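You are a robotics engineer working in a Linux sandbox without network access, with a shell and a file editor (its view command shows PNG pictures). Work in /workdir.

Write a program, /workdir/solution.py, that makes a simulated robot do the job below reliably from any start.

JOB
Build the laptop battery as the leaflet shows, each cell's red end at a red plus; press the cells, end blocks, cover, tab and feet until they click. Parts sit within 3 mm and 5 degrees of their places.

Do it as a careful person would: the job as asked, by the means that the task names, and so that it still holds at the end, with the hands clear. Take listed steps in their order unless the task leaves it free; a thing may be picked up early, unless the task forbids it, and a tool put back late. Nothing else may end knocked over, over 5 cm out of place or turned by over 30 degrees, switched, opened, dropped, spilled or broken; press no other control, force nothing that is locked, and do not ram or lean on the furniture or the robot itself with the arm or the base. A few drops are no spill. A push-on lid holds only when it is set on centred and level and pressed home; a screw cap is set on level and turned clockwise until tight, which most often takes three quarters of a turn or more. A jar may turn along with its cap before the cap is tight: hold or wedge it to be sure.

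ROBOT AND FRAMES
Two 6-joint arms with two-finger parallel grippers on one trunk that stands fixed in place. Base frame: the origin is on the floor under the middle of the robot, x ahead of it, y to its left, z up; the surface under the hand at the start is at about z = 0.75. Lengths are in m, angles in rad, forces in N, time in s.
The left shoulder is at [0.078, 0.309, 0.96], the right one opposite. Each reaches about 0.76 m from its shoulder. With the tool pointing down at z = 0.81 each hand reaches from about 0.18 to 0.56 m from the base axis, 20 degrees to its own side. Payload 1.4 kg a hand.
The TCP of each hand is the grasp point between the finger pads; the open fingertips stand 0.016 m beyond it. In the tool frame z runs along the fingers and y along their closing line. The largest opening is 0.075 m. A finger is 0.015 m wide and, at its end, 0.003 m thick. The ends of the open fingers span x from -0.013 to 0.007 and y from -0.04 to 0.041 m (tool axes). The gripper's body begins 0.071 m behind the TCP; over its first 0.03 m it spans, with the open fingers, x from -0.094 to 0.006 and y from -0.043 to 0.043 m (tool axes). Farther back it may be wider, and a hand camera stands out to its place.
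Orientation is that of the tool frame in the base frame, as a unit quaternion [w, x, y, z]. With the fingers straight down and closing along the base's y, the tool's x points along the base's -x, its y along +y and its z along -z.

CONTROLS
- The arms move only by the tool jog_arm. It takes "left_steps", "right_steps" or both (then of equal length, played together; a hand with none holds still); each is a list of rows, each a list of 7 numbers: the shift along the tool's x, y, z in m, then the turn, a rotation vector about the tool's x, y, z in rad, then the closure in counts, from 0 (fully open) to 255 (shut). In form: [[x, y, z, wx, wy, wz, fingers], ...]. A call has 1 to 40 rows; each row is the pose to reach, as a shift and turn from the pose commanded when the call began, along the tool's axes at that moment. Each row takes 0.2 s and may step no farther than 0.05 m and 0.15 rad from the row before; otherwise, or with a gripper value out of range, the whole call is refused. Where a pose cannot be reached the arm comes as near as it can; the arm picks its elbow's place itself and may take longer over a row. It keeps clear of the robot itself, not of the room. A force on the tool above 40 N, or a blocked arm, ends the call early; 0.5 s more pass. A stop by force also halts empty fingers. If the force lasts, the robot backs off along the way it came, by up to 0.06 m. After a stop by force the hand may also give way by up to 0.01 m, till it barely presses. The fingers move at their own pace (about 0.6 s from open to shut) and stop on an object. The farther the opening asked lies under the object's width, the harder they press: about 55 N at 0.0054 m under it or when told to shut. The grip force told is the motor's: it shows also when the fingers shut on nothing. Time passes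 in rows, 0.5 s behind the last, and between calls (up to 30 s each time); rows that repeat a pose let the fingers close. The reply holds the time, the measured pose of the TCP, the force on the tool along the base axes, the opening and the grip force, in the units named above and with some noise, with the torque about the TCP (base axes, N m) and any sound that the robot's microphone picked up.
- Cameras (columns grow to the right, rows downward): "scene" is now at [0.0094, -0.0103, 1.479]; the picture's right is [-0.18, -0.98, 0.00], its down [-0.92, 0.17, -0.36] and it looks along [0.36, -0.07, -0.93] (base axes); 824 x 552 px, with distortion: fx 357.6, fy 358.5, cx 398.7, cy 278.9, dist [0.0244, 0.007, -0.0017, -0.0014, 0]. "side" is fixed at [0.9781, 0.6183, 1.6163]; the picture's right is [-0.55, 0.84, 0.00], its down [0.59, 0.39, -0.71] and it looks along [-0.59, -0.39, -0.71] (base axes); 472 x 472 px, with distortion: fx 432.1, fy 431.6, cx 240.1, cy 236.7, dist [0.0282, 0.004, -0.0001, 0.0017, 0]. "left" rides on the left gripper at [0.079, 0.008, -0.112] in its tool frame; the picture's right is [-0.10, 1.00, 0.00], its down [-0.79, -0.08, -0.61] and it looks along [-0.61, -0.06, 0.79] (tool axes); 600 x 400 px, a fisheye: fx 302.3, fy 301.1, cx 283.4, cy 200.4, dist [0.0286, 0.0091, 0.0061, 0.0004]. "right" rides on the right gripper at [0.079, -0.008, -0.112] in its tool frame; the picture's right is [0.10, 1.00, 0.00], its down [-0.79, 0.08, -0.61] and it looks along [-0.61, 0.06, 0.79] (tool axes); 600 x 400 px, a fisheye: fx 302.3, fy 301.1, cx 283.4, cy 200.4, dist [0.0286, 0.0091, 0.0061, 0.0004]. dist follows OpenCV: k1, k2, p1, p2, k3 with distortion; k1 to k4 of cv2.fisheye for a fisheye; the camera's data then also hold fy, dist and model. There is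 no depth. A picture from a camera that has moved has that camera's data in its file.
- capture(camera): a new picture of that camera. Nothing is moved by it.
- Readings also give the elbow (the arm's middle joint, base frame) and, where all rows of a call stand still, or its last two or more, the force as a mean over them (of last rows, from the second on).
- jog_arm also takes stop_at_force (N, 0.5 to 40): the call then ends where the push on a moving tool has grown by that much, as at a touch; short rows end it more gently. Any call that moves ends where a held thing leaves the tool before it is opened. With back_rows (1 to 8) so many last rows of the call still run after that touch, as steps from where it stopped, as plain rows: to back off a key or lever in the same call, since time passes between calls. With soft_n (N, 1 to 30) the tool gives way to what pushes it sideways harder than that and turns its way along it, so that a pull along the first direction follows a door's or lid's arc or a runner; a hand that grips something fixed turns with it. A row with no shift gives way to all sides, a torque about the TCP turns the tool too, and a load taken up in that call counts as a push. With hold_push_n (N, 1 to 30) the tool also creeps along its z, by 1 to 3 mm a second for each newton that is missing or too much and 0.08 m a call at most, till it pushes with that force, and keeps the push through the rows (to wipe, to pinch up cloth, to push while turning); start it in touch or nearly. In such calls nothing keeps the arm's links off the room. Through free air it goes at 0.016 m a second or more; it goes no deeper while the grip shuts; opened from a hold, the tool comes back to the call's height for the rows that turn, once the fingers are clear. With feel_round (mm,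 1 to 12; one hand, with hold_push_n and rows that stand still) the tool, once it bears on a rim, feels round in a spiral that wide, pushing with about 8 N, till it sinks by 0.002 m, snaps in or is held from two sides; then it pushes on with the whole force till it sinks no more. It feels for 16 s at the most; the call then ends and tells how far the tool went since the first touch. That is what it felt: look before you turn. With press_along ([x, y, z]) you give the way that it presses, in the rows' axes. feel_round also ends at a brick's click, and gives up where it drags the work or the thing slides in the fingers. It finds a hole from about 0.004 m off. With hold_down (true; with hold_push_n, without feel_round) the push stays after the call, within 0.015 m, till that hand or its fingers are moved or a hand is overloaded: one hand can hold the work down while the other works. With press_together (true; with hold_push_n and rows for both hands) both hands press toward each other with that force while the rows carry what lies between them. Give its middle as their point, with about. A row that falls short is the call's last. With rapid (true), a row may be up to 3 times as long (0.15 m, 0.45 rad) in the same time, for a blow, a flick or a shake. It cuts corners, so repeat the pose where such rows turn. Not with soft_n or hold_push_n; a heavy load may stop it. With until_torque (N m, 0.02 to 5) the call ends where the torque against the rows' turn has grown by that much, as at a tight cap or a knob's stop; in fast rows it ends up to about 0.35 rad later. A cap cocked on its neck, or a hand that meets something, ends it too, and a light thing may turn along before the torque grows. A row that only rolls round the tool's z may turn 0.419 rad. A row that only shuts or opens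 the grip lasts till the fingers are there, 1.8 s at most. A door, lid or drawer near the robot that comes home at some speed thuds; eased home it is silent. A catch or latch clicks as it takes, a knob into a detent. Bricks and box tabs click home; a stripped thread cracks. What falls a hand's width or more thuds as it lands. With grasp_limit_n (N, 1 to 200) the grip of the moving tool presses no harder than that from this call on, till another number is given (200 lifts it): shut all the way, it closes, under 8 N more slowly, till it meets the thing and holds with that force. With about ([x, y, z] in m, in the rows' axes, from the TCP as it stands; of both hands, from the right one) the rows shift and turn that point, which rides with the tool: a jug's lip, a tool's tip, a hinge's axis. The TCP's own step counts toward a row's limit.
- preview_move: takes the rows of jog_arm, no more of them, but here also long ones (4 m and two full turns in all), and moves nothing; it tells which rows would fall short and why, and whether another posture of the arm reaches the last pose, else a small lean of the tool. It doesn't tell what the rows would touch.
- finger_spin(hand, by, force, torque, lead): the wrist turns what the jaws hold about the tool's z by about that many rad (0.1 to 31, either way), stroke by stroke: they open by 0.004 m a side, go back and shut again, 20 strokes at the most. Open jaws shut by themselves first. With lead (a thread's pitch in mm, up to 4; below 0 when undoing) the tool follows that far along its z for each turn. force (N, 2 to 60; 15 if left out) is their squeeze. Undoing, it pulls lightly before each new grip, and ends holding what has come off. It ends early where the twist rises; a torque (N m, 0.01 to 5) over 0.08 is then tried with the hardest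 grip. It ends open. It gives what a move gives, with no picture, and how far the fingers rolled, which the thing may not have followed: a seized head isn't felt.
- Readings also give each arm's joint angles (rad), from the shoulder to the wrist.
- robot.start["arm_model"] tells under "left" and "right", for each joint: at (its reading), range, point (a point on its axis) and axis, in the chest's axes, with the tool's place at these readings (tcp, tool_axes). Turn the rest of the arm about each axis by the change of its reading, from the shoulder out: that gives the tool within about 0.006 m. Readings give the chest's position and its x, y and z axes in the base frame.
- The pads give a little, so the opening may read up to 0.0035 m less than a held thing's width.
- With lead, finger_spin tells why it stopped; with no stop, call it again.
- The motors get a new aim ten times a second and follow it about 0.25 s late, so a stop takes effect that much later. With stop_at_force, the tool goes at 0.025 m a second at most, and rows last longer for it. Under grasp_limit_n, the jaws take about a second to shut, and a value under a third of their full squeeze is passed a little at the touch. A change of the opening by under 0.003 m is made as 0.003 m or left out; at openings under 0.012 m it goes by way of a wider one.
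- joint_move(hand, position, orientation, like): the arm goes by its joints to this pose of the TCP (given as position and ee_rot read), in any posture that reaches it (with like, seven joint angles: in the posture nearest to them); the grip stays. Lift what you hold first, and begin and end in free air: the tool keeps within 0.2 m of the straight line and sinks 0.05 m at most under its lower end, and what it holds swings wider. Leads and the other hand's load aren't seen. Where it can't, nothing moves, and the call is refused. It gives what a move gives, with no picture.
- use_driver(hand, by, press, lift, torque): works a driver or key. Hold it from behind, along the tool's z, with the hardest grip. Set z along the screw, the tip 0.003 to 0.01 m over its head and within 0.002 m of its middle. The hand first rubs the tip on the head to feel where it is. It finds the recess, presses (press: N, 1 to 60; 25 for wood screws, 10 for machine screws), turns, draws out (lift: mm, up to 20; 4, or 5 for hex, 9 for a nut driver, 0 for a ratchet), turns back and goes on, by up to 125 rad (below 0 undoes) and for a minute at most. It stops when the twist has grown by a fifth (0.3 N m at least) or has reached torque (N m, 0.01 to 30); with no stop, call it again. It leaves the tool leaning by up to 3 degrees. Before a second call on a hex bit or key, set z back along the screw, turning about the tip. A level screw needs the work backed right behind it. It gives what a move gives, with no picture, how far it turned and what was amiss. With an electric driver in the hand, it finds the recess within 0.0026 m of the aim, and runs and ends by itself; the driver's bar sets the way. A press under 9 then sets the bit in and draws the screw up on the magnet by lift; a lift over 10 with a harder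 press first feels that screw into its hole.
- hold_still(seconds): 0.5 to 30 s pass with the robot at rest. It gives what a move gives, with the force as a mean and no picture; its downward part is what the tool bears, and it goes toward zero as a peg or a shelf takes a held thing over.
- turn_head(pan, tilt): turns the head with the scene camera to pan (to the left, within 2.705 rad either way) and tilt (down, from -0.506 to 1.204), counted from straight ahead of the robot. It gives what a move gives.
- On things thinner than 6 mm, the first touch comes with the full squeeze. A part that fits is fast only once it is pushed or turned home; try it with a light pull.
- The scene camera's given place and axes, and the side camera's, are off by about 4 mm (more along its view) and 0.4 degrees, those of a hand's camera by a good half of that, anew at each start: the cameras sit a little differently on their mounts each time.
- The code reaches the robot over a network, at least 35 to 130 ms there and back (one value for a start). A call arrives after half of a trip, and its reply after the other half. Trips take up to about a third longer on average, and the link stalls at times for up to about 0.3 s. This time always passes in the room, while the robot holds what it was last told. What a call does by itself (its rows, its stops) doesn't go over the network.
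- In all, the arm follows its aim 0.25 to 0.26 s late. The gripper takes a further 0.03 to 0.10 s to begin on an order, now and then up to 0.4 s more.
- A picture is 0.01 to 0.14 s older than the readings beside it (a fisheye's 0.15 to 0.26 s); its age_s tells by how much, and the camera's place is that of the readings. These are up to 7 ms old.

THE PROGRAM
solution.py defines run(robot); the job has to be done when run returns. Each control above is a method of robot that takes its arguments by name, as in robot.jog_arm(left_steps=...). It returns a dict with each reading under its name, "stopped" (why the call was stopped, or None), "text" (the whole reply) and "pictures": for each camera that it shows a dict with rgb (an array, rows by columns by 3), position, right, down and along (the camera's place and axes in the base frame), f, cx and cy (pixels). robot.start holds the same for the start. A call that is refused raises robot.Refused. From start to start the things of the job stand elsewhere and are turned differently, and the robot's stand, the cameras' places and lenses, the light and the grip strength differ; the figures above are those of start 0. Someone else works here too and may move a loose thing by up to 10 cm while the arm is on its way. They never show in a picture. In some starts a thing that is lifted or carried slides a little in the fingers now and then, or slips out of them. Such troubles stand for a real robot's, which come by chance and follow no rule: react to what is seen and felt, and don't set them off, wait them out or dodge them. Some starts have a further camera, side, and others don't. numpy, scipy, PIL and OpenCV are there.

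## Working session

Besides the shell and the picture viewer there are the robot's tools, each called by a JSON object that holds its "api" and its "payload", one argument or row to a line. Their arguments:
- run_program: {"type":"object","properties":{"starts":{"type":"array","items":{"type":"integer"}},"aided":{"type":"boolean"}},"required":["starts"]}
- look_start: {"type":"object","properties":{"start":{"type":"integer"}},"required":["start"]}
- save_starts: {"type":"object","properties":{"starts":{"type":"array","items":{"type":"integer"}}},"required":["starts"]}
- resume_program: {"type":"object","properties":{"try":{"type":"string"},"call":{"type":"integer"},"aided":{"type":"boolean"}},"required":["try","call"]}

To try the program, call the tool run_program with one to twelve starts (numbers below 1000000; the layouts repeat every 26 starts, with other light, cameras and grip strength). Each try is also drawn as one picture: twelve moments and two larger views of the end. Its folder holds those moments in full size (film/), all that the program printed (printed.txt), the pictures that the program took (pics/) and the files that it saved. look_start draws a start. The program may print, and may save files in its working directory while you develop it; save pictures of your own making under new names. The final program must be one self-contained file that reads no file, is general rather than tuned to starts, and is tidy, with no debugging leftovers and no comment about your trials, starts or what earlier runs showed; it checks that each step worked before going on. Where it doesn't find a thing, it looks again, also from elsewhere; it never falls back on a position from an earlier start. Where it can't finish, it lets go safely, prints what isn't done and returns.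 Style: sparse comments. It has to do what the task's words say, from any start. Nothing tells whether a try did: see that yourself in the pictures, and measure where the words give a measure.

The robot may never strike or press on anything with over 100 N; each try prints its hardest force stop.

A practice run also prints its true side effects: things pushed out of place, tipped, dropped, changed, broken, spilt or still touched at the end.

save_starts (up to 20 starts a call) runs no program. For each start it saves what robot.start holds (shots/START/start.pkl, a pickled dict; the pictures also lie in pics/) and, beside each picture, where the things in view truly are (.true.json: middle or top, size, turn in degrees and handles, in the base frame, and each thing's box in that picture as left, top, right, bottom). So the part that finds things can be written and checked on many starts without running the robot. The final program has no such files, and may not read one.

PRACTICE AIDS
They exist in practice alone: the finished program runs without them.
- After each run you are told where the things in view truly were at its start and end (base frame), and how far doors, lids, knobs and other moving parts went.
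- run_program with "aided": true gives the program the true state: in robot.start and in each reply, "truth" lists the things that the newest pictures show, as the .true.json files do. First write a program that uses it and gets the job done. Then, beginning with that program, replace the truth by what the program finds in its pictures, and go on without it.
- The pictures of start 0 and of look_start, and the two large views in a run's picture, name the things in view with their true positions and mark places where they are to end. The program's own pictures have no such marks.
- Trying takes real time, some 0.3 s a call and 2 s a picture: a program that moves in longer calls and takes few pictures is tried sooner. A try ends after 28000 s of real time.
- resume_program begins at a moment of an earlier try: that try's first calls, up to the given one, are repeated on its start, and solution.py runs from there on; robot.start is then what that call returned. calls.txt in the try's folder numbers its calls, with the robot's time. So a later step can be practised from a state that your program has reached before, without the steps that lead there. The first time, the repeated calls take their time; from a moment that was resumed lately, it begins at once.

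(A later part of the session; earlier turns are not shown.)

```bash
cd /workdir && cat src/90_job.py
```

```text
# ---------------------------------------------------------------- the job

GRIP_FORCE, PRESS_FORCES = 40, (14, 20, 26, 31, 36)
PRESS_POINT, CELL_UNDER_TIPS = np.array([5.8, 0, 15.5]), np.array([1.5, 0, 24.7])


class Job:
    """Fills the seats in the leaflet's order."""

    def __init__(self, robot):
        self.robot, self.scene, self.planner, self.last_move, self.pops = robot, Scene(robot), None, None, 0

    def heard(self, sound):
        return sum(line.count(sound) for arm in self.scene.arms for line in arm.heard)

    @property
    def clicked(self):
        return self.heard("snap") + self.heard("click") > 0

    def forget_sounds(self):
        self.pops += self.heard("pop")
        for arm in self.scene.arms:
            arm.heard.clear()

    def check_hold(self, arm, view, covs):
        """Measures how the part lies in the fingers; a wider covariance wins only if it fits clearly better."""
        turn, believed, least = np.kron(np.eye(2), arm.tool[:3, :3]), arm.tool @ arm.hold, 0.2
        for cov in (turn @ cov @ turn.T for cov in covs):
            fit = align(view, arm.load.model, believed, cov, self.scene.fixed + self.scene.loose(), 2.0)
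            note("hold", f"{fit.score:.2f}/{fit.count}", turn.T @ offset(fit.T, believed), arm.width)
            if fit.score > least and plausible(offset(fit.T, believed), cov):
                arm.hold, least = inv(arm.tool) @ fit.T, fit.score + 0.08

    def pick(self, part, move):
        scene, arm, planned = self.scene, move.arm, part.T
        arm.opening = self.planner.opening(part, move)
        scene.reach(arm, pose(22 * way_out(move.take)) @ move.take)
        part.missed.append(move.take)
        if not scene.refine(part, scene.look(arm), spread((1.5, 1.5, 0.3), (0.7, 0.7, 2))) and len(part.missed) % 2:
            raise Trouble(f"the {part.kind.name} is not under the fingers")
        take = part.T @ inv(planned) @ move.take
        arm.land(take)
        arm.grip(0, grasp_limit_n=GRIP_FORCE)
        note("width", arm.width, move.width, self.planner.opening(part, move) - move.width)
        if abs(arm.width + PAD_GIVE - move.width) > 1.8:
            arm.grip(min(max(move.width, arm.width) + move.gap, OPEN))
            arm.back_off()
            raise Trouble(f"the grasp of the {part.kind.name} failed")
        scene.parts.remove(part)
        arm.load, arm.hold, self.last_move, part.missed, part.tries = part, move.hold, move, [], 0
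        view = scene.look(arm)
        arm.hold = nudged(move.hold, offset(inv(arm.tool) @ part.T, inv(take) @ part.T) * (1, 0, 1, 0, 1, 0))
        self.check_hold(arm, view, [spread((0.8, 0.4, 0.5), (0.5, 1.5, 0.5))])
        arm.back_off()

    def look_at_load(self, arm):
        """The part may lie as believed or have slid, and a long one may have swung round the fingertips."""
        view, kind, swing = self.scene.look(arm), arm.load.kind, lever(FINGER_TIP * EZ, arm.hold[:3, 3])
        covs = [spread((0.5, 0.3, 0.4), (0.4, 1.5, 0.4)), spread((3, 0.3, 3), (0.5, 4, 0.5))]
        if kind is not FOOT:  # grey on grey shows too little
            self.check_hold(arm, view, covs + [swing @ spread((4, 0.6, 4), (1, 10, 1)) @ swing.T] * (kind in (BOARD, COVER)))

    def bring(self, arm, target):
        """Carries the part to above the target and makes sure that it is still held, and how."""
        for _ in range(3):
            hold = arm.hold
            self.scene.reach(arm, raised(target @ inv(hold), 22))
            if abs(arm.width + PAD_GIVE - self.last_move.width) > 4:
                raise Trouble(f"the {arm.load.kind.name} has slipped out")
            self.look_at_load(arm)
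            if plausible(offset(arm.hold, hold), spread(1.2, 1.2)):
                return

    def let_go(self, arm, gap):
        part = arm.load
        part.T, part.charts = arm.tool @ arm.hold, []
        part.top = part.T[:3, 2]
        arm.send([arm.q])
        arm.load = None
        self.scene.parts.append(part)
        arm.grip(min(arm.width + PAD_GIVE + gap, OPEN))
        arm.back_off()

    def set_down(self, arm, target):
        self.bring(arm, target)
        T = target @ inv(arm.hold)
        arm.bear([(raised(T, 6), np.zeros(3), 3), (T, -EZ, 3), (T, -EZ, 1)], arm.hold[:3, 3])
        note("set down", offset(arm.tool, T))
        if offset(arm.tool, T)[2] > 6:
            arm.back_off()
            self.scene.survey()
            self.scene.blocked.append(arm.load.kind.hull.moved(target))
            raise Trouble(f"something lies where the {arm.load.kind.name} was to be put down")
        self.let_go(arm, PICK_GAP)

    def ease_in(self, arm, seat, target, signs, pull):
        """Comes down beside the seat with the leading edge low, drags that edge against the far rim, and levels."""
        size, axes = seat.kind.size, self.scene.battery.T[:3, :2]
        sole, T = target[:3, 3] - EZ * size[2] / 2, target @ inv(arm.hold)

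        def tool_at(shift, height):
            slope = axes @ (np.sign(shift) * np.clip(seat.dip / size[:2], -8 * DEG, 8 * DEG))
            return pose(sole + axes @ shift + EZ * (height - sole[2]), np.cross(slope, EZ)) @ pose(-sole) @ T

        shift, legs, drag = signs * np.sum([slide for slide, _ in seat.slides], 0), [], np.zeros(3)
        arm.go(tool_at(shift, seat.slides[0][1] + 13), 10, rest=0)
        for slide, height in seat.slides:
            sinking = height < seat.slides[0][1]
            kept = np.zeros(3) if sinking else 0.3 * drag
            legs += [(tool_at(shift, height - 0.3), kept, 4), (tool_at(shift, height), kept - (2.5 if sinking else 1.2) * EZ, 2)]
            moved_on = pose(-axes @ (signs * slide)) @ tool_at(shift, height)
            drag = kept - pull * axes @ unit(np.sign(signs * slide))
            legs += [(moved_on, drag - 1.2 * EZ, 4), (moved_on, drag - 0.5 * EZ, 1)]
            shift = shift - signs * slide
        legs += [(moved_on, 0.3 * drag - seat.weight * EZ, 2), (T, 0.3 * drag - seat.weight * EZ, 5), (T, np.zeros(3), 2)]
        arm.bear(legs, apply(inv(T), sole))
        note("read", offset(arm.tool @ arm.hold, target))

    def went_in(self, arm, seat, target):
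        """Looks whether the held part is in its seat. The load bends the arm, so the calibration must not learn from this."""
        calibration = copy.deepcopy(arm.calibration)
        arm.calibration.fade(0, 2)
        self.look_at_load(arm)
        miss = offset(arm.tool @ arm.hold, self.scene.battery.T @ target)
        note("eased in", self.signs, miss, arm.heard, arm.tool @ arm.hold, truth=seat.kind)
        arm.calibration = calibration
        self.scene.battery.cov = self.scene.battery.cov + sliding(0.6, 0.2)
        slack = {FOOT: 2, TAB: 2, CELL: (6, 4.5)}.get(seat.kind, 4)
        rim = {FOOT: 1.1, TAB: 1.1, CELL: 2.0, COVER: 1.7}.get(seat.kind, 2.7)
        return self.clicked or bool(np.all(np.abs(miss[:2]) < slack) and miss[2] < rim)

    def insert(self, arm, seat, target):
        """Eases the part into its seat, from another side whenever it is left riding on a rim."""
        battery = self.scene.battery
        self.forget_sounds()
        for attempt, (x, y) in enumerate(seat.signs):
            self.bring(arm, battery.T @ target)
            lean = battery.T[:3, 1] @ arm.tool[:3, 2]
            if abs(lean) > 0.22 and seat.kind not in (GAUGE, BLOCK):  # a leaning tool can drag a part, but hardly shove it
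                y = np.sign(lean)
            if seat.kind is CELL:
                x *= -arm.chain.sign
            self.signs = np.array([x, y]) * 1.0  # dbg
            try:
                self.ease_in(arm, seat, battery.T @ target, np.array([x, y]), seat.drag + attempt // 2)
            except OutOfReach:
                continue
            if self.went_in(arm, seat, target):
                sunk = apply(arm.tool, HAND_POINTS)[:, 2].min() < 21  # a finger between two parts would prise one out
                note("tips", apply(arm.tool, HAND_POINTS)[:, 2].min())
                return self.let_go(arm, (2.6 if sunk else 5) if arm.width > 62 else 9 if seat.clicks else 3.2)
            arm.back_off(15)
        raise Trouble(f"the {seat.name} does not go in")

    def press(self, part, seat):
        """Presses the part with the fingertips, harder each time, until it clicks.

        A cell rolls away under an edge and tips over its middle: it takes the flat of two fingertips, well apart.
        """
        place, point, uphill = part.place + EZ * part.kind.size[2] / 2, PRESS_POINT, np.zeros(3)
        if part.kind is CELL:
            uphill = part.T[:3, 0] * np.clip(np.round(part.T[2, 0] / 0.09), -1, 1)
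            place, point = np.r_[(self.scene.battery.T @ seat.T)[:2, 3], part.place[2] + 0.8] + 10 * uphill, CELL_UNDER_TIPS
        arm, T = self.scene.aim(place, point, **seat.posture)
        down = -EZ - 0.7 * (part.kind is CELL) * T[:3, 2] * (1, 1, 0) / T[2, 2]
        arm.opening = 26 if part.kind is CELL else 6
        self.scene.reach(arm, raised(T, 16))
        arm.bear([(raised(T, 4), np.zeros(3), 3), (T, np.zeros(3), 2), (T, 3 * down, 2)], point)
        note("touch", offset(arm.tool, T), T)
        T = arm.tool
        with contextlib.suppress(Trouble):
            for force in PRESS_FORCES:
                if not self.clicked:
                    push = force * down - 3 * uphill
                    arm.bear([(T, push, 5), (T, push, 2), (T, 2 * down, 2)], point)
                    note("press", force, offset(arm.tool, T), arm.heard)
                    T = raised(T, min(offset(arm.tool, T)[2], 0))
            arm.back_off()
        arm.regain_step()

    def push(self, place, way, distance):
        """Pushes at a place on the side of something with the shut fingertips."""
        arm, T = self.scene.aim(place, FINGER_TIP * EZ)
        points = apply(T, HAND_POINTS) - place
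        T = pose(-way * np.max(points[points[:, 2] < 10] @ way) - EZ * points[:, 2].min()) @ T
        arm.opening = 0
        self.scene.reach(arm, pose(-5 * way) @ T)
        arm.follow([(arm.joints_for(pose(distance * way) @ T), 2.5)], rest=1)
        arm.follow([(arm.joints_for(pose(-5 * way) @ arm.tool), 5)], rest=0)
        arm.back_off()

    def reseat_shell(self):
        """Looks at both ends of the shell in turn, and pushes it back in if it has been lifted onto a bracket.

        Small shifts come first, as they line it up with the brackets. The soft arm reaches farther with each push.
        """
        scene, fine, pushes = self.scene, 0, np.zeros(len(SHELL_HANDLES))
        for end in (125, -125) * 6:
            astray = scene.shell_astray(scene.look_at(np.array([end, 0, 10]), (10, 0, 60)))
            fine = fine + 1 if astray is None else 0
            if fine == 2:
                return
            if astray is not None:
                normals = SHELL_NORMALS @ scene.shell_home[:3, :3].T
                shifts = np.sum((apply(astray, SHELL_HANDLES) - apply(scene.shell_home, SHELL_HANDLES)) * normals, 1)
                i = np.where(shifts >= min(1.8, shifts.max()), pushes + shifts / 100, np.inf).argmin()
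                pushes[i] += 1
                note("push shell", i, shifts[i])
                self.push(apply(astray, SHELL_HANDLES[i]), -normals[i], shifts[i] + 3 + 6 * min(pushes[i], 4))
                scene.battery.T, scene.battery.cov = scene.shell_home, sliding(1, 0.4)
        raise Trouble("the shell is out of its brackets")

    def look_at_seat(self, seat):
        scene = self.scene
        look = functools.partial(scene.look_at, apply(scene.battery.T, seat.T[:3, 3]), PRESS_POINT + 35 * EZ, (0,), **seat.posture)
        view = look()
        if scene.shell_astray(view) is None:
            return view
        self.reseat_shell()
        return look()

    def lies_in(self, part, seat, height):
        """Looks whether the part lies in its seat, at most so high above its place."""
        scene, view = self.scene, self.look_at_seat(seat)
        place = min((scene.battery.T @ T for T in seat.ways), key=lambda T: norm(T[:3, 0] - part.T[:3, 0]))
        near, far = (align(view, part.model, raised(place, height / n), n * seat.doubt, scene.fixed + scene.loose(part), 2.0) for n in (1, 2))
        fit = far if far.score > near.score + 0.05 else near
        miss = offset(fit.T, place)
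        note("in seat", f"{near.score:.2f} {far.score:.2f}", miss, fit.T, truth=seat.kind)
        if fit.score < (0.25 if seat.clicks else 0.34):
            return False
        part.T, most_turn = fit.T, (np.inf, 15, 6) if seat.kind is CELL else 8 if height else 4
        return bool(np.all(np.abs(miss[:2]) < seat.slack) and miss[2] < height + 2 and np.all(np.abs(miss[3:]) / DEG < most_turn))

    def plan(self, seat, part):
        """The part to use and its next move, planned from a close look."""
        scene = self.scene
        self.planner = planner = Planner(scene, seat)
        for _ in range(8):
            if not scene.count(seat.kind):
                scene.search(seat.kind)
            if part not in scene.parts:
                part = min((other for other in scene.parts if other.kind is seat.kind), key=planner.ease)
            part.tries += 1
            if part.tries > 4 and part.kind in (FOOT, GAUGE):  # it may be no more than a pale patch
                scene.forget(part, part.place)
            elif scene.inspect(part):
                break
        else:
            raise Trouble(f"the {seat.kind.name} is not where it seemed to be")
        move = planner.move(part)
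        if not move:
            raise Trouble(f"there is no way to grasp the {seat.kind.name}")
        note("plan", move.arm.side, move.cost, move.final, "take", move.take, "leave", move.leave)
        return part, move

    def fetch(self, seat):
        """Carries a part to its seat, with as many changes of grasp as that takes."""
        part = None
        for _ in range(6):
            part, move = self.plan(seat, part)
            target, battery = move.leave @ move.hold, self.scene.battery.T
            self.pick(part, move)
            if move.final:
                self.insert(move.arm, seat, inv(battery) @ target)
                return part
            part.detours += 1
            self.set_down(move.arm, target)
        raise Trouble(f"no grasp brings the {seat.kind.name} to its seat")

    def settle(self, part, seat):
        """Presses the part home if it has to click, and tells whether it is seated."""
        if not seat.clicks:
            return self.lies_in(part, seat, 0)
        if not self.clicked and (part.top[2] > 0 or part.kind is CELL) and self.lies_in(part, seat, seat.proud):
            self.press(part, seat)
            part.presses += 1
            if part.presses % 2 == 0 and part.kind in (FOOT, TAB):  # these look the same upside down, but then never click
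                part.top = -part.top
        return self.clicked

    def part_at(self, seat):
        return next((part for part in self.scene.parts if part.kind is seat.kind and norm(part.place - seat.T[:3, 3]) < 14), None)

    def fill(self, seat, attempt):
        scene = self.scene
        if attempt % 3 == 2:
            self.reseat_shell()
        elif attempt:
            self.look_at_seat(seat)
        if attempt and not self.part_at(seat):
            scene.survey()
            scene.scan((0, 0, 0), seat.kind)
        part = self.part_at(seat)
        if not (part and self.settle(part, seat)):
            part = self.fetch(seat)
            if not self.settle(part, seat):
                raise Trouble(f"the {seat.name} is not seated")
        scene.parts.remove(part)
        scene.wanted.remove(seat.kind)
        scene.battery.model = scene.battery.model + moved(seat.kind.solids, seat.T)
        self.forget_sounds()

    def secure(self, filled):
        """A pop means that a part has come loose: presses those that lie open again, the nearest first, until one clicks."""
        first = next((i for i, seat in enumerate(filled) if seat.kind is COVER), 0)
        for seat in sorted(filled[first:], key=lambda seat: norm((seat.T - filled[-1].T)[:2, 3] * (1, 3)) or 100):
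            if self.pops and seat.clicks:
                self.look_at_seat(seat)
                self.press(Part(seat.kind, self.scene.battery.T @ raised(seat.T, seat.proud / 2)), seat)
                self.pops -= self.clicked
                self.forget_sounds()
        self.pops = 0

    def recover(self):
        """Brings the arms back under control and puts down whatever they hold."""
        for arm in self.scene.arms:
            if not arm.parked:
                arm.regain_step()
            if arm.load and abs(arm.width + PAD_GIVE - self.last_move.width) > 4:
                arm.load = None
            if arm.load:
                T = self.planner.aside(arm.load, self.last_move)
                level = T @ self.last_move.hold
                self.set_down(arm, level if np.isfinite(arm.strain_at(level @ inv(arm.hold))) else T @ arm.hold)

    def persist(self, step, arguments):
        """Tries the step with each argument in turn until it works."""
        for argument in arguments:
            try:
                self.recover()
                step(argument)
                return True
            except (Trouble, self.robot.Refused) as trouble:
                print(f"Trouble: {trouble}")
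                note("TROUBLE", trouble)
        return False

    def build(self):
        """Returns the seats that stay empty."""
        if not self.persist(self.scene.get_bearings, (0.0, -0.3, 0.3)):
            return SEATS
        for i, seat in enumerate(SEATS):
            if skip(self, seat): continue  # dbg
            note("=====", seat.name)
            if not self.persist(functools.partial(self.fill, seat), range(14)):
                return SEATS[i:]
            self.persist(self.secure, [SEATS[:i + 1]] * 3)
        return []


def run(robot):
    job = Job(robot)
    empty = job.build()
    job.persist(job.scene.park, [None] * 3)
    print("Not done: " + ", ".join(seat.name for seat in empty) if empty else "The battery is built.")
```

```bash
cd /workdir && cat src/70_plan.py
```

```text
# ---------------------------------------------------------------- planning the grasps

class Seat:
    """A part's place in the battery and how it is eased into it.

    It rests `proud` above its place until it clicks. Each slide is an (x, y) offset from which the
    part is dragged to its place, and the height of its sole meanwhile, just under the rim.
    """

    def __init__(self, name, kind, middle, proud, slides):
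        self.name, self.kind, self.T, self.proud, self.slides = name, kind, pose(middle), proud, slides
        self.clicks = kind not in (BOARD, CUTOUT)
        self.most_cant = 27 if kind is CELL else 0 if self.clicks else 12
        self.dip = -5.0 if kind is COVER else 5.0 if kind in (CELL, BOARD) else (2.2, 3.0) if kind in (GAUGE, BLOCK) else 2.2
        self.drag = 4.0 if kind in (GAUGE, BLOCK, CELL) else 3.0
        self.weight = 3.0 if kind in (GAUGE, BLOCK) else 0.5 if kind is CELL else 1.5 * self.clicks
        self.signs = [(1, -1), (1, 1)] * 2 if kind in (GAUGE, BLOCK) else [(1, 1), (-1, -1), (-1, 1), (1, -1)]
        self.slack = np.array([3, 5] if kind is CELL else [2, 2])
        self.posture = {"lean": 4, "facing": EY} if kind is CELL else {"lean": 10}
        turns = (1, 6, 1.5) if kind is CELL else np.degrees(np.minimum(2.5 / kind.size[[1, 0, 0]], 0.1))
        self.doubt = spread((1.5, 1.5, proud / 2 + 0.7), turns)
        self.ways = [self.T] if kind in (CELL, COVER) else [self.T, self.T @ turned(EZ, np.pi)]


COVER_TOP = COVER_RAISE + COVER_HEIGHT
SEATS = [Seat("gauge", GAUGE, (-115.45, 0, 12.5), 1.5, [((2.5, 0), 12), ((0, 4), 9)]),
         Seat("contact block", BLOCK, (115.45, 0, 12.5), 1.5, [((-2.5, 0), 12), ((0, 4), 9)]),
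         *(Seat(f"cell {i + 1}", CELL, (x, y, 12), 7, [((2.2, 0), 12.5)]) for i, (x, y) in enumerate(BAYS)),
         Seat("board", BOARD, (-30, 0, 12), 3, [((3, 1.5), 10.4)]),
         Seat("cutout", CUTOUT, (68, 0, 12), 3, [((2.5, 1.5), 9.9)]),
         Seat("cover", COVER, (0, 0, COVER_TOP - COVER_HEIGHT / 2), 1.5, [((2, 0), 13)]),
         *(Seat(name, kind, (x, y, COVER_TOP + kind.size[2] / 2), 1.4, [(slide, COVER_TOP + 0.9) for slide in ((0, 3), (2.2, 0))])
           for name, kind, (x, y, _, _) in zip(("left foot", "right foot", "tab"), (FOOT, FOOT, TAB), CLIPS))]

# How far the fingertips stay above a part's underside when they close along its x or y.
TIP_HEIGHTS = {GAUGE: {0: 9.5, 1: 6.5}, BLOCK: {0: 9.5, 1: 6.5}, CELL: {0: 11.5, 1: 5.3}, BOARD: {1: 12}, CUTOUT: {0: 11.5, 1: 12},
               COVER: {1: 4.0}, FOOT: {0: 3.5, 1: 3.5}, TAB: {0: 3.2, 1: 3.2}}
PICK_GAP = 10.0
HAND_SLACK = 0.05 * np.maximum(norm(HAND_POINTS - FINGER_TIP * EZ) - 8, 0)


def hand_clearances(poses, widths, solids, enough=5.0):
    """How close the hand comes to the solids in each pose; its far parts are given more room."""
    if len(poses) > 800:
        return np.concatenate([hand_clearances(poses[i:i + 800], widths[i:i + 800], solids) for i in range(0, len(poses), 800)])
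    points = (hand_outline(widths) @ poses[:, :3, :3].transpose(0, 2, 1) + poses[:, None, :3, 3]).reshape(-1, 3)
    order = np.argsort(points[:, 2])
    points, least = points[order], np.full(len(poses), enough)
    for solid in solids:
        low, high = solid.corners.min(0) - 12, solid.corners.max(0) + 12
        x, y, _ = points[:np.searchsorted(points[:, 2], high[2])].T
        near = np.flatnonzero((x > low[0]) & (x < high[0]) & (y > low[1]) & (y < high[1]))
        trial, point = np.divmod(order[near], len(HAND_POINTS))
        np.minimum.at(least, trial, solid.distance(points[near]) - HAND_SLACK[point])
    return least


class Grasps:
    """Tool poses in a part's frame from which it can be set down turned by `lying`.

    Each also comes canted, one finger lower than the other: a cell does not mind, and a block rocks a little.
    """
    CANTS = np.array([0, -6, 6, -12, 12, -19, 19, -27, 27, -35, 35, -43, 43])

    def __init__(self, kind, lying=np.eye(4), rolling=False, lift=0.0):
        size, found = np.abs(lying[:3, :3]) @ kind.size, []
        heights = TIP_HEIGHTS[kind] if lying[2, 2] > 0.5 else {axis: max(size[2] - 9, 3) for axis in (0, 1) if size[axis] < 60}
        for axis, sign in itertools.product(heights, (1, -1)):
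            closing, along, length = sign * np.eye(3)[axis], np.eye(3)[1 - axis], size[1 - axis]
            shifts = np.array([0, -0.5, 0.5, -1, 1]) * (0.4 * length - 12) if length > 50 else [0]
            cants = np.array([turned(EX if kind is CELL else along, cant * DEG) for cant in self.CANTS])
            for lean, shift in itertools.product(np.arange(-72, 73, 4) if rolling else np.arange(-44, 45, 4), shifts):
                R = pose(turn=closing * lean * DEG)[:3, :3] @ np.c_[np.cross(EZ, closing), closing, -EZ]
                if rolling and abs(lean) > 29:
                    height = max(size[2] / 2 - 5, 3)
                    tips = along * (shift - np.sign(R[:, 2] @ along) * max(3 + 6 * abs(R[:, 0] @ along) - length / 2, 0))
                else:
                    height = min(heights[axis], size[2] - 5.5)
                    tips = along * (shift - R[:, 0] @ along * 6 * np.clip(-lean / 45, -1, 1))
                tips += EZ * (height - size[2] / 2 + 6 * abs(R[2, 0]))
                pivot = pose(EZ * height / 2 * (kind is not CELL))
                cost = 0.6 * (lean / 35) ** 2 + 20 * (shift / length) ** 2 + 0.3 * max(7 + height - size[2], 0)
                found.append((inv(lying) @ pivot @ cants @ inv(pivot) @ pose(tips, R) @ pose(-(FINGER_TIP + lift) * EZ),
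                              size[axis], cost + lift ** 2))
        self.kind, self.lying = kind, lying
        self.poses, self.widths, self.costs = (np.array(column) for column in zip(*found))

    def best(self, extra_costs, count):
        """The cheapest grasps once these costs are added."""
        few, costs = copy.copy(self), self.costs + extra_costs
        few.chosen = np.argsort(costs)[:min(count, np.isfinite(costs).sum())]
        few.poses, few.widths, few.costs = self.poses[few.chosen], self.widths[few.chosen], costs[few.chosen]
        return few

    def only(self, i, extra_cost=0.0):
        return self.best(np.where(np.arange(len(self.costs)) == i, extra_cost, np.inf), 1)

    def rate(self, arm, places, most_cant, gap=PICK_GAP, fixed=(), loose=(), ample=2.5, graze=0.0):
        """For each place of the part and each grasp the least cost, infinite if it is impossible, and the tool's pose."""
        cants = self.CANTS[np.abs(self.CANTS) <= most_cant]
        tools = np.array(places)[:, None, None] @ self.poses[:, :len(cants)]
        above = tools.copy()
        above[..., :3, 3] += 45 * way_out(tools)
        costs = np.maximum(arm.strain_at(tools), arm.strain_at(above)) + (cants / (25 if self.kind is CELL else 11)) ** 2
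        for solids, least, ample in ((fixed, -graze, ample), (loose, -4 - graze, 4)):
            possible = np.nonzero(np.isfinite(costs))
            if solids and len(possible[0]):
                room = hand_clearances(tools[possible], self.widths[possible[1]] + gap, solids)
                costs[possible] += np.where(room > least, 0.25 * np.maximum(np.resize(ample, len(self.widths))[possible[1]] - room, 0) ** 2, np.inf)
        return costs.min(2), np.take_along_axis(tools, costs.argmin(2)[..., None, None, None], 2)[:, :, 0]


class Move:
    """One carry: the tool's poses at both ends and the part's pose in the tool. A final move ends at the seat."""

    def __init__(self, cost, arm, grasp, gap, take, leave, final):
        self.cost, self.arm, self.grasp, self.width, self.gap, self.final = cost, arm, grasp, grasp.widths[0], gap, final
        self.hold, self.take, self.leave = inv(grasp.poses[0, 0]), take, leave


def cheapest(moves):
    return min((move for move in moves if move and np.isfinite(move.cost)), key=lambda move: move.cost, default=None)


def with_up(axis):
    """The turn that lays a part down with one of its sides up."""
    return pose(turn=np.cross(axis, EZ) * np.pi / 2)


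class Planner:
    """Finds the best way for a part to its seat: directly, or by way of free spots on the mat."""
    TIGHTNESS = ((0, PICK_GAP), (0, 6), (2, PICK_GAP), (2, 6), (3.5, 8))

    def __init__(self, scene, seat):
        self.arms, self.seat, self.kind, self.loose, self.blocked = scene.arms, seat, seat.kind, scene.loose, scene.blocked
        self.fixed = scene.fixed + [box(both(900), both(900), (-300, TABLE))]
        self.targets = [scene.battery.T @ raised(T, seat.proud) for T in seat.ways]
        self.at_seat = functools.cache(self.at_seat)

    def at_seat(self, arm, lift):
        grasps = Grasps(self.kind, lift=lift)
        ample = np.where(grasps.widths > 60, 0.5, 6) if self.kind is CELL else 2.5  # fingers beside a cell catch the shell's walls
        return grasps, *grasps.rate(arm, self.targets, self.seat.most_cant, 8 * self.seat.clicks, self.fixed, ample=ample)

    def ease(self, part):
        """Ranks the parts that could fill the seat; one that lies astray on the battery comes first."""
        move = self.direct(part, 0, PICK_GAP)
        return (move.cost if move else 20) + 3 * (part.detours + part.tries // 2) - 100 * np.all(np.abs(part.place[:2]) < (140, 35))

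    def takes(self, arm, grasps, part, gap, graze=0.0):
        """What it costs to take the part with each grasp, and the tool's poses."""
        (costs,), (takes,) = grasps.rate(arm, [part.T], 45, gap, self.fixed, self.loose(), graze=graze)
        return costs + sum(2.0 * (np.abs(takes - T)[:, :3, :3].max((1, 2)) < 0.15) for T in part.missed), takes

    def direct(self, part, lift, gap):
        moves = []
        for arm in self.arms:
            every, seat_costs, leaves = self.at_seat(arm, lift)
            grasps = every.best(seat_costs.min(0), 200)
            if len(grasps.costs) and (self.kind is CELL or part.T[2, 2] > 0.4):
                costs, takes = self.takes(arm, grasps, part, gap)
                costs += grasps.costs + 0.5 * arm.parked
                i = costs.argmin()
                leave = leaves[seat_costs[:, grasps.chosen[i]].argmin(), grasps.chosen[i]]
                moves.append(Move(costs[i], arm, grasps.only(i), gap, takes[i], leave, True))
        return cheapest(moves)

    def spots(self, part, lying):
        """Free poses on the mat and what it costs to go on from them. Cells go best on the rails, where they cannot roll.

        A fallen board is too long to be rolled in the fingers: it is let go on the mat's brink, to topple upright.
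        """
        half, xs = np.abs(lying[:3, :3]) @ self.kind.size / 2, np.arange(-270, 271, 45)
        flat = [pose((x, y, half[2]), EZ * yaw * DEG) @ lying for x, y, yaw in itertools.product(xs, (-115, -55, -10), range(0, 360, 30))]
        spots = [(T, 2.0 * (self.kind is CELL)) for T in flat if np.all(apply(T, 0.6 * self.kind.hull.corners) @ OUTWARD.T < MAT_EDGES - 8)]
        if self.kind is BOARD and lying[2, 2] < 0.5:
            spots = [(T, 9 - 3 * T[1, 2]) for T, _ in spots]
            spots += [(pose((x, MAT_Y[0] - 2.5, half[2]), EZ * np.pi * (lying[1, 2] < 0)) @ lying, 0.0) for x in xs]
        things = self.loose(part) + self.blocked + [solid for solid in self.fixed if solid.corners[:, 2].max() > 1]
        spots = [(T, cost) for T, cost in spots if clearance(apply(T, self.kind.points[::3]), things, 9) >= 9]
        if self.kind is CELL:
            railed = [pose((x, y, half[2]), EZ * yaw) for x, y in RAILS for yaw in (0, np.pi)]
            spots += [(T, 0.0) for T in railed if clearance(apply(T, self.kind.points), self.loose(part), 12) >= 12]
        places, costs = np.array([T for T, _ in spots]).reshape(-1, 4, 4), np.array([cost for _, cost in spots])
        costs = costs + self.onward(places, lying, self.loose(part)) + norm(places[:, :3, 3] - part.place) / 500
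        return places, costs + 2.5 + 2 * part.detours

    def onward(self, places, lying, loose):
        upright = lying[2, 2] > 0.5
        least = (14.0 if upright else 28.0) + np.abs(places[:, 0, 3]) / 100
        for arm in self.arms:
            if upright:
                every, seat_costs, _ = self.at_seat(arm, 0)
                grasps = every.best(seat_costs.min(0), 30)
            else:
                every = Grasps(self.kind, rolling=True)
                grasps = every.best(np.where(np.abs(every.poses[:, 0, :3, 2] @ lying[2, :3] + 0.74) < 0.05, 8.0, np.inf), 12)
            least = np.minimum(least, np.min(grasps.rate(arm, places, 0, PICK_GAP, self.fixed, loose)[0] + grasps.costs, 1, initial=np.inf))
        return least

    def lyings(self, part):
        """How the part may be put down next: it can be rolled by a quarter turn at a time."""
        up = part.T[2, :3]
        if self.kind is CELL or up[2] > 0.6:
            return [np.eye(4)]
        if up[2] < -0.8 and self.kind is BOARD:
            return [turned(EX, np.pi)]
        if up[2] < -0.8:
            return [with_up(sign * np.eye(3)[np.argmin(self.kind.size[:2])]) for sign in (1, -1)]
        axis = np.argmax(np.abs(up[:2]))
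        return [with_up(np.sign(up[axis]) * np.eye(3)[axis])] + [np.eye(4)] * bool(up[2] > -0.5)

    def detour(self, part, lying, places, place_costs, lift, gap, graze=0.0):
        moves, every = [], Grasps(self.kind, lying, True, lift)
        for arm in self.arms if len(places) else []:
            costs, takes = self.takes(arm, every, part, gap, graze)
            for i in every.best(costs, 30).chosen:
                grasp = every.only(i, costs[i] + 0.5 * arm.parked)
                if not cheapest(moves) or grasp.costs[0] + place_costs.min() < cheapest(moves).cost:
                    cost, leave = self.set_down(arm, grasp, places, place_costs, self.loose(part))
                    moves.append(Move(cost, arm, grasp, gap, takes[i], leave, False))
        return cheapest(moves)

    def set_down(self, arm, grasp, places, place_costs, loose):
        """The least cost with one grasp, and the tool's pose. The part may be let go on an edge, to fall flat."""
        closing, up = grasp.poses[0, 0, :3, 1], grasp.lying[2, :3]
        length, height = np.abs([np.cross(closing, up), up]) @ self.kind.size
        tilts = np.array([0, -0.17, 0.17, -0.35, 0.35, -0.55, 0.55]) * np.arctan2(length, height) if length < 50 else [0]
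        targets = np.concatenate([raised(places @ turned(closing, a), (length * abs(np.sin(a)) - height * (1 - np.cos(a))) / 2
                                         * (self.kind is not CELL)) for a in tilts])
        base = np.concatenate([place_costs + grasp.costs[0] + 8 * a ** 2 for a in tilts])
        lowest = np.min((targets @ grasp.poses[0, 0])[:, 2] @ np.c_[HAND_POINTS, np.ones(len(HAND_POINTS))].T - HAND_SLACK, 1)
        short = np.argsort(np.where(lowest > 0.5, base + grasp.rate(arm, targets, 0)[0][:, 0], np.inf))[:60]
        costs, leaves = grasp.rate(arm, targets[short], 0, PICK_GAP, self.fixed + loose)
        costs = costs[:, 0] + base[short]
        return costs.min(), leaves[costs.argmin(), 0]

    def aside(self, part, move):
        """The tool's pose at which to get rid of a part that is already in the hand."""
        places, costs = self.spots(part, move.grasp.lying)
        cost, leave = self.set_down(move.arm, move.grasp, places, costs, self.loose()) if len(places) else (np.inf, None)
        return leave if np.isfinite(cost) else move.take

    def move(self, part):
        """The cheapest next move; the fingers open less, reach less deep or graze things only where they have to."""
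        best, stations = None, None
        for lift, gap in self.TIGHTNESS:
            best = cheapest([best, self.direct(part, lift, gap)])
            if best and best.cost < 3.2 + 2 * part.detours + lift ** 2:
                break
            stations = stations or [(lying, *self.spots(part, lying)) for lying in self.lyings(part)]
            best = cheapest([best, *(self.detour(part, *station, lift, gap) for station in stations)])
        for graze in (2, 4):
            best = best or cheapest(self.detour(part, *stations[0], lift, 7, graze) for lift in (1, 2.5))
        return best

    def opening(self, part, move):
        """The fingers land a little off, so they open farther wherever that brings them close to nothing."""
        widths = np.minimum(move.width + move.gap + np.array([0, 3, 6]), OPEN)
        room = hand_clearances(np.array([raised(move.take, 2.5)] * 3), widths, self.fixed + self.loose(part))
        return np.max(widths[room > 4.9], initial=widths[0])
```

```bash
cd /workdir && cat src/60_arm.py; cat tmp/p2.py
```

```text
# ---------------------------------------------------------------- the arms

STIFFNESS = np.array([80.0, 80, 80, 10, 10, 10])
DRAG, DRAG_PER_LOAD = np.array([7, 8, 7, 10, 11.5, 12.5]) / 1000, np.array([0, 1.8, 1.3, 6, 6, 0]) / 1000
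DROOP, LATE_ROWS = np.array([0, 4.5, 3.5, -1, 0, 0]) / 1000, np.array([0, 0, 0, 0.6, 0.6, 0.6])
DRIFT = np.array([245.0, 0, -45])
OPEN, PAD_GIVE, GOOD_FIT = 75.0, 0.7, 0.3


class Trouble(Exception):
    """A step did not go as planned."""


class OutOfReach(Trouble):
    """A pose was not even tried."""


def weight_torques(chain, q):
    T, points, axes = chain.frames(q)
    middles = np.array([points[0], points[1:3].mean(0), points[2:4].mean(0), points[3:5].mean(0),
                        *apply(T, [(-44, 0, -140), (-25, 0, -88)])])
    weights = np.array([0, 1.3, 1.0, 0.45, 0.35, 0.58]) * 9.81e-3
    moments = np.array([weights[j:] @ (middles[j:] - points[j]) for j in range(6)])
    return moments[:, 0] * axes[:, 1] - moments[:, 1] * axes[:, 0]


def lever(start, end):
    """Turns a step of a rigid thing at one point into its step at another."""
    L = np.eye(6)
    L[:3, 3:] = np.cross(end - start, np.eye(3))
    return L


def way_out(T):
    """The direction nearest to straight up in which open fingers slide off a part."""
    closing = T[..., :3, 1]
    return unit(EZ - closing * closing[..., 2:])


def strain(q):
    """How awkward a posture is: a stretched arm aims badly. Infinite where it is out of range."""
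    room = np.minimum(q - JOINT_LOW, JOINT_HIGH - q)
    cost = 6 * np.maximum(1.1 - q[..., 2], 0) ** 2 + np.sum(np.maximum(0.4 - room, 0), -1)
    return np.where(np.all(room > (0.1, 0.1, 0.22, 0.1, 0.1, 0.1), -1), cost, np.inf)


class Calibration:
    """A Kalman filter for how the true tool pose follows from the joint readings.

    Its rows of six: the arm's stand, joint zeros, sag, backlash, the tool's seat, and two passing errors.
    """
    PRIOR = np.array([[11, 11, 4, 0.008, 0.008, 0.01], [0.012, 0.012, 0.009, 0.05, 0.03, 0.055],
                      [0, 0.0004, 0.001, 0.003, 0.003, 0], [0.001, 0, 0, 0.0015, 0.0015, 0.0015],
                      [0.6, 0.4, 0.6, 0.004, 0.004, 0.004]])
    PASSING = np.array([[0.002, 0.001, 0.001, 0.002, 0.002, 0.004], [0.4, 0.4, 0.4, 0.001, 0.001, 0.001]])

    def __init__(self, chain, bench_pose):
        self.chain, self.stand = chain, inv(bench_pose) @ pose(chain.root)
        self.x = np.zeros((7, 6))
        self.x[2:4] = np.array([[0, 0.8, 0.5, 9, 3, 0], [2, 0, 0, 1, 1, 3]]) / 1000
        self.P = np.diag(np.vstack([self.PRIOR, self.PASSING]).ravel() ** 2)

    @property
    def base(self):
        return nudged(self.stand, self.x[0]) @ pose(-self.chain.root)

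    @property
    def seat(self):
        return nudged(np.eye(4), self.x[4] + self.x[6])

    def factors(self, q, heading):
        load = weight_torques(self.chain, q)
        return np.array([np.ones(6), load, np.tanh(load / 0.03 - 2 * heading), np.zeros(6), np.ones(6)])

    def bend(self, q, heading):
        return np.sum(self.x[1:6] * self.factors(q, heading), 0)

    def drift(self, q):
        """The shift that goes with each radian of the wrist's zero; it fades as the elbow straightens."""
        zero = self.x[1, 3]
        share = np.clip((q[..., 2] - FOREARM_BEND - 1.2 * zero) / max(0.8, 11 * abs(zero)), 0, 1)
        return share[..., None] * DRIFT

    def tool(self, q, heading):
        return self.base @ pose(self.x[1, 3] * self.drift(q)) @ self.chain.forward(q + self.bend(q, heading)) @ self.seat

    def rough_joints(self, T, passes=3):
        T, q = inv(self.base) @ T @ inv(self.seat), np.full(6, 0.9)
        place = T[..., :3, 3].copy()
        for _ in range(passes):
            T[..., :3, 3] = place - self.x[1, 3] * self.drift(q)
            q = self.chain.inverse(T) - self.x[1]
        return q

    def joints(self, T, heading):
        q = self.rough_joints(T, 8)
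        return q + self.x[1] - self.bend(q, heading) if np.all(np.isfinite(q)) else q

    def sensitivity(self, q, heading):
        T = self.tool(q, heading)
        by_joint = np.kron(np.eye(2), self.stand[:3, :3]) @ self.chain.jacobian(q + self.x[1])
        blocks = [lever(self.stand[:3, 3], T[:3, 3])] + [by_joint * f for f in self.factors(q, heading)]
        blocks[1][:3, 3] += self.stand[:3, :3] @ self.drift(q)
        blocks[4] = np.kron(np.eye(2), T[:3, :3])
        return np.hstack(blocks + [blocks[4]])

    def restart(self, q, heading, T):
        """Gives up its certainty and jumps to the tool's pose as seen."""
        P, H = np.diag(np.vstack([self.PRIOR, self.PASSING]).ravel() ** 2), self.sensitivity(q, heading)
        gain = P @ H.T @ np.linalg.inv(H @ P @ H.T + spread(1.5, 0.5))
        for _ in range(2):
            self.x += (gain @ offset(T, self.tool(q, heading))).reshape(-1, 6)
        self.P = P - gain @ H @ P

    def fade(self, keep, size=1.0):
        """Lets the passing errors decay to this share, and allows for new ones."""
        scale = np.r_[np.ones(30), np.full(12, keep)]
        self.x[5:] *= keep
        self.P = self.P * np.outer(scale, scale)
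        self.P += np.diag(np.r_[self.PRIOR.ravel() * 0.02, self.PASSING.ravel() * size] ** 2) * (1 - keep ** 2)


class Arm:
    """Moves one hand in the work frame, leading each joint by what its friction holds back."""

    def __init__(self, robot, side):
        self.robot, self.side, self.chain = robot, side, Chain(side)
        self.calibration, self.heard = None, []
        self.heading, self.trim = np.zeros(6), np.zeros((3, 6))
        self.take(robot.start)
        self.command, self.in_step, self.seen_at = self.q, False, self.q
        self.opening, self.load, self.hold, self.parked = OPEN, None, None, True
        self.parking = self.chain.inverse(pose((200, -430 * self.chain.sign, 960)) @ turned(EY, np.pi))
        self.ready = np.r_[0.1 * self.chain.sign, self.parking[1:]]
        self.mount = inv(self.read_pose) @ told_pose(robot.start["pictures"][side])

    def take(self, reply):
        w, x, y, z = reply[self.side + "_ee_rot"]
        self.read_pose = pose(np.array(reply[self.side + "_position"]) * 1000, Rotation.from_quat([x, y, z, w]).as_matrix())
        q = self.chain.joints(reply[self.side + "_joint angles"])
        J = self.chain.jacobian(q)[:3]
        miss = self.read_pose[:3, 3] - self.chain.forward(q)[:3, 3]
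        self.q = q + J.T @ np.linalg.solve(J @ J.T + 1e4 * np.eye(3), miss)
        self.width = reply[self.side + "_grip_width"] * 1000
        self.force = np.array(reply[self.side + "_ft_force"])
        self.reply = reply
        self.heard += [line for line in reply.get("text", "").splitlines() if line.startswith("heard")]

    @property
    def tool(self):
        return self.calibration.tool(self.q, self.heading)

    def joints_for(self, T, heading=None):
        q = self.calibration.joints(T, self.heading if heading is None else heading)
        if not np.all((q > JOINT_LOW) & (q < JOINT_HIGH)):
            raise OutOfReach(f"the {self.side} hand cannot reach")
        return q

    def lifted(self, shift):
        """Joint angles that lift the tool by the shift or, at the end of its reach, by the shoulder alone."""
        try:
            return self.joints_for(pose(shift) @ self.tool)
        except Trouble:
            return self.q - np.eye(6)[1] * norm(shift) / 500

    def strain_at(self, T):
        room = self.chain.room(inv(self.calibration.base) @ T)
        return np.where(room > 0, strain(self.calibration.rough_joints(T)) + (np.maximum(25 - room, 0) / 10) ** 3, np.inf)

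    def pointing(self, point, in_tool, twist=0.0, lean=0.0, facing=None):
        """The pose that puts a point of the tool on a point, leaning out little more than asked, and its cost."""
        x, y, _ = point - self.calibration.stand[:3, 3] if facing is None else facing
        leans = np.arange(lean, 49, 2) * DEG
        poses = np.array([pose(point, EZ * np.arctan2(y, x)) @ turned(EY, np.pi - a) for a in leans])
        poses = poses @ turned(EZ, twist * DEG) @ pose(-np.array(in_tool))
        costs = self.strain_at(poses) + 2 * leans
        costs[[LEAFLET.distance(apply(T, hand_outline(OPEN))).min() < 10 for T in poses]] = np.inf
        return poses[costs.argmin()], costs.min()

    def lead(self, q, heading):
        drag = DRAG + DRAG_PER_LOAD * np.abs(weight_torques(self.chain, q))
        return heading * drag - DROOP + self.trim[heading.astype(int), range(6)]

    def swing(self, q):
        """A joint move, which also makes the commanded pose known."""
        T = self.chain.forward(q)
        self.take(self.robot.joint_move(hand=self.side, position=(T[:3, 3] / 1000).tolist(),
                                        orientation=np.roll(Rotation.from_matrix(T[:3, :3]).as_quat(), 1).tolist()))
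        self.command, self.in_step = q, not self.reply["stopped"]

    def send(self, commands, **options):
        """Plays joint commands, a row each, with more rows where a step is too long."""
        rows = [self.command]
        for q in np.clip(commands, JOINT_LOW, JOINT_HIGH):
            step = offset(self.chain.forward(q), self.chain.forward(rows[-1]))
            rows += list(np.linspace(rows[-1], q, 2 + int(max(norm(step[:3]) / 45, norm(step[3:]) / 0.14)))[1:])
        for first in range(1, len(rows), 40):
            back = inv(self.chain.forward(self.command))
            steps = [offset(back @ self.chain.forward(q), np.eye(4)) / (1000, 1000, 1000, 1, 1, 1) for q in rows[first:first + 40]]
            counts = float(np.clip(255 * (1 - self.opening / OPEN), 0, 255))
            self.take(self.robot.jog_arm(**{self.side + "_steps": [[*s.tolist(), counts] for s in steps]}, **options))
            self.command = rows[first:first + 40][-1]
            if self.reply["stopped"] or "out of reach" in self.reply["text"]:
                self.command, self.in_step = self.q, False
                raise Trouble(f"the {self.side} arm stopped short: {self.reply['stopped'] or 'out of reach'}")

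    def follow(self, legs, rest=2):
        """Goes through (joint readings, mm per row) legs and learns from where the last one ends."""
        commands, start, run = [], self.q, np.zeros(6)
        for end, pace in legs:
            step = offset(self.chain.forward(end), self.chain.forward(start))
            count = 1 + int(max(norm(step[:3]), 300 * norm(step[3:]), 300 * np.abs(end - start).max()) / pace)
            heading = np.where(np.abs(end - start) > 0.0015, np.sign(end - start), self.heading)
            run, self.heading = run * (heading == self.heading) + np.abs(end - start), heading
            commands += list(np.linspace(start + self.lead(start, heading), end + self.lead(end, heading), count + 1)[1:])
            start = end
        self.send(commands + commands[-1:] * rest)
        if rest > 1 and np.abs(start - self.q).max() > 0.06:
            self.command, self.in_step = self.q, False
            raise Trouble(f"the {self.side} arm did not arrive")
        if rest > 1 and pace < 10:
            self.trim[self.heading.astype(int), range(6)] += 0.25 * np.clip(start - self.q, -0.01, 0.01) * (run > 0.012)

    def go(self, T, pace=40.0, rest=2):
        """A joint-space move that eases in over its last stretch."""
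        end = self.joints_for(T)
        way = max(norm(T[:3, 3] - self.tool[:3, 3]), 300 * np.abs(end - self.q).max(), 1)
        legs = [(end + (self.q - end) * left / way, min(pace, fast)) for left, fast in ((32, 40), (12, 20)) if way > left + 3]
        self.follow(legs + [(end, min(pace, 4.5))], rest)

    def land(self, T):
        """Comes down to a pose, again if the joints stick too far from it."""
        trim = self.trim.copy()
        for slack in (1.3, 1.6, 2.0, 3.0):
            self.go(T, 5)
            miss = offset(self.tool, T)
            note("landed", miss)
            if abs(miss[2]) < slack and norm(miss[:2]) < slack + 1:
                return
            self.back_off(12)
        self.trim = trim
        raise Trouble(f"something is in the way of the {self.side} hand")

    def lowest(self, T):
        return apply(T, self.outline)[:, 2].min()

    @property
    def outline(self):
        held = [apply(self.hold, self.load.kind.hull.corners)] if self.load else []
        return np.vstack([hand_outline(max(self.width, self.opening)), *held])

    @property
    def held_solids(self):
        return moved(self.load.model, self.tool @ self.hold) if self.load else []

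    def cruise(self, end, height):
        """Rises to the height and swings to the joint angles, over what is low and round the leaflet."""
        if self.lowest(self.tool) < height - 6:
            self.follow([(self.lifted(EZ * (height - self.lowest(self.tool))), 20)], rest=0)
        outline, path = self.outline, np.linspace(self.q, end, 3 + int(np.abs(end - self.q).max() / 0.11))[1:-1]
        for q in path:
            for _ in range(50):
                points = apply(self.calibration.tool(q, self.heading), outline)
                if LEAFLET.distance(points).min() < 30:
                    q[0] -= 0.01
                elif points[:, 2].min() < height - 3 or min(clearance(points, LAPTOPS), self.chain.room(self.chain.forward(q))) < 14:
                    q[1] -= 0.01
                else:
                    break
        self.follow([(q, 42) for q in path] + [(end, 15)])

    def bear(self, legs, point):
        """Goes through (pose, force, rows) legs, bearing with that force on what a point of the tool touches."""
        commands, last, start = [], self.q, self.q
        for T, force, rows in legs:
            q = self.joints_for(T)
            torques = force @ lever(T[:3, 3], apply(T, point))[:3] @ self.calibration.sensitivity(q, self.heading)[:, 30:36] / 1000
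            end = q + (1 / STIFFNESS + self.calibration.x[2]) * torques
            self.heading = np.where(np.abs(end - start) > 0.002, np.sign(end - start), self.heading)
            self.heading[1] = 1
            path = np.linspace(start, end, rows + 1)[1:] + self.lead(q, self.heading)
            commands += [*path[:-1] + (q - last) / rows * LATE_ROWS, path[-1]]
            last, start = q, end
        self.send(commands)

    def back_off(self, distance=25.0):
        self.follow([(self.lifted(distance * way_out(self.tool)), 12)], rest=1)

    def regain_step(self):
        """After a stop the commanded pose is unknown: rises into free air and sets it anew."""
        for attempt in range(4):
            if self.in_step:
                return
            with contextlib.suppress(Trouble):
                if self.lowest(self.tool) < 50:
                    self.send([self.lifted(30 * EZ)] * 2)
            with contextlib.suppress(self.robot.Refused):
                self.swing(self.q + (self.parking - self.q) * attempt / 3)

    def grip(self, opening, **options):
        self.opening = opening
        self.send([self.command] * 2, **options)

    def picture(self):
        view = View(self.robot.capture(camera=self.side)["pictures"][self.side], self.mount)
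        view.hide(hand_solids(self.width)[:5], 3)
        self.calibration.fade(0.9 * np.exp(-norm(self.q - self.seen_at) / 0.3))
        self.seen_at, view.T = self.q, self.tool @ self.mount
        return view

    def fit_mount(self, view):
        """Finds where the camera sits from the outline of the open fingers; blending two pictures evens out what lies behind."""
        blend = View(self.robot.start["pictures"][self.side], self.mount)
        blend.rgb = (blend.rgb + view.rgb) @ np.full((3, 3), 1 / 6, np.float32)
        blend.hide([box((-94, 7), both(65), (-68, -53))], 8)
        fingers, backdrop = finger_solids(OPEN), [box(both(2000), both(2000), (300, 310), GREY)]
        fits = [align(blend, fingers, pose(depth * self.mount[:3, 2]), spread(2, 0.2), backdrop, 2.5) for depth in (-5, 0, 5)]
        fit = align(blend, fingers, max(fits, key=lambda fit: fit.score).T, spread(2, 0.1), backdrop, 2.0, search=False)
        note("mount", fit.score, fit.T)
        return inv(fit.T) @ self.mount

    def relocate(self, view, bench, battery, others):
        """Seeks the camera's pose far and wide, and starts the calibration anew if one fits clearly better."""
        trial, fits = copy.copy(view), []
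        for cov in (spread(0.7, 0.2), spread(11, 3), spread(8, 2), spread(5, 1)):
            pivot = pose(apply(trial.T, 120 * EZ))
            fits.append(align(trial, moved(bench + battery, inv(pivot)), pivot, cov, others, 4.0))
            trial.T = pivot @ inv(fits[-1].T) @ trial.T
        if fits[-1].count > (300 if fits[0].score < 0.35 else 700) and fits[-1].score > max(1.25 * fits[0].score, 0.42):
            before, after = (align(seen, bench, np.eye(4), spread(1, 0.3), battery + others, 4.0) for seen in (view, trial))
            note("RELOCATE", *(f"{f.score:.2f}/{f.count}" for f in (fits[0], fits[-1], before, after)), offset(trial.T @ inv(self.mount), self.tool))
            if after.score > before.score or before.count < 40:  # else it is the shell that has moved
                self.calibration.restart(self.q, self.heading, trial.T @ inv(self.mount))
                view.T = self.tool @ self.mount

    def register(self, view, body, others):
        """Fits a body to the picture and shares the correction between the body and the calibration."""
        filter_ = self.calibration
        H = lever(self.tool[:3, 3], body.T[:3, 3]) @ filter_.sensitivity(self.q, self.heading)
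        S = H @ filter_.P @ H.T + body.cov + spread(0.12, 0.04)
        fit = align(view, body.model, body.T, S, others, 4.0)
        if fit.score > GOOD_FIT:
            gain = np.linalg.inv(S)
            pull, learnt = gain @ offset(fit.T, body.T), gain @ (S - fit.cov) @ gain
            filter_.x -= (filter_.P @ H.T @ pull).reshape(-1, 6)
            filter_.P -= filter_.P @ H.T @ learnt @ H @ filter_.P
            body.T, body.cov = nudged(body.T, body.cov @ pull), body.cov - body.cov @ learnt @ body.cov
            view.T = self.tool @ self.mount
        self.last_fit = fit  # dbg


__name__='x'; exec(open('/workdir/tmp/p1.py').read())
for s in eval(sys.argv[1]):
    parts,arms=layout(s); S=Scene(R0(s)); S.arms=arms; S.parts=parts=[Part(p.kind,p.T) for p in parts]; o=''; t=time.time()
    for seat in SEATS:
        k=seat.kind; cand=[p for p in parts if p.kind is k]
        p=min(cand,key=Planner(S,seat).ease)
        for n in range(5):
            m=Planner(S,seat).move(p)
            if m is None: o+=f' [{seat.name} NONE]'; break
            for A in arms: A.parked=A is not m.arm
            if m.final:
                if m.cost>2.5: o+=f' {seat.name}({m.arm.side[0]} {m.cost:.1f} g{m.gap:.0f})'
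                break
            tg=m.leave@m.hold; p.detours+=1
            o+=f' {seat.name}>({m.arm.side[0]} {m.cost:.1f} g{m.gap:.0f} L{leanof(m.take):.0f}/{leanof(m.leave):.0f} t{leanof(-tg):.0f} @{tg[0,3]:.0f},{tg[1,3]:.0f})'
            a=np.abs(tg[2,:3]).argmax(); z=tg[:3,a]*np.sign(tg[2,a]); p.T=pose((*tg[:2,3],k.size[a]/2),pose(turn=unit(np.cross(z,EZ))*np.arccos(min(1,z[2])))[:3,:3]@tg[:3,:3])
        parts.remove(p)
        S.battery.model=S.battery.model+moved(k.solids,seat.T)
    print(s,f'{time.time()-t:.0f}s',o,flush=True)
```

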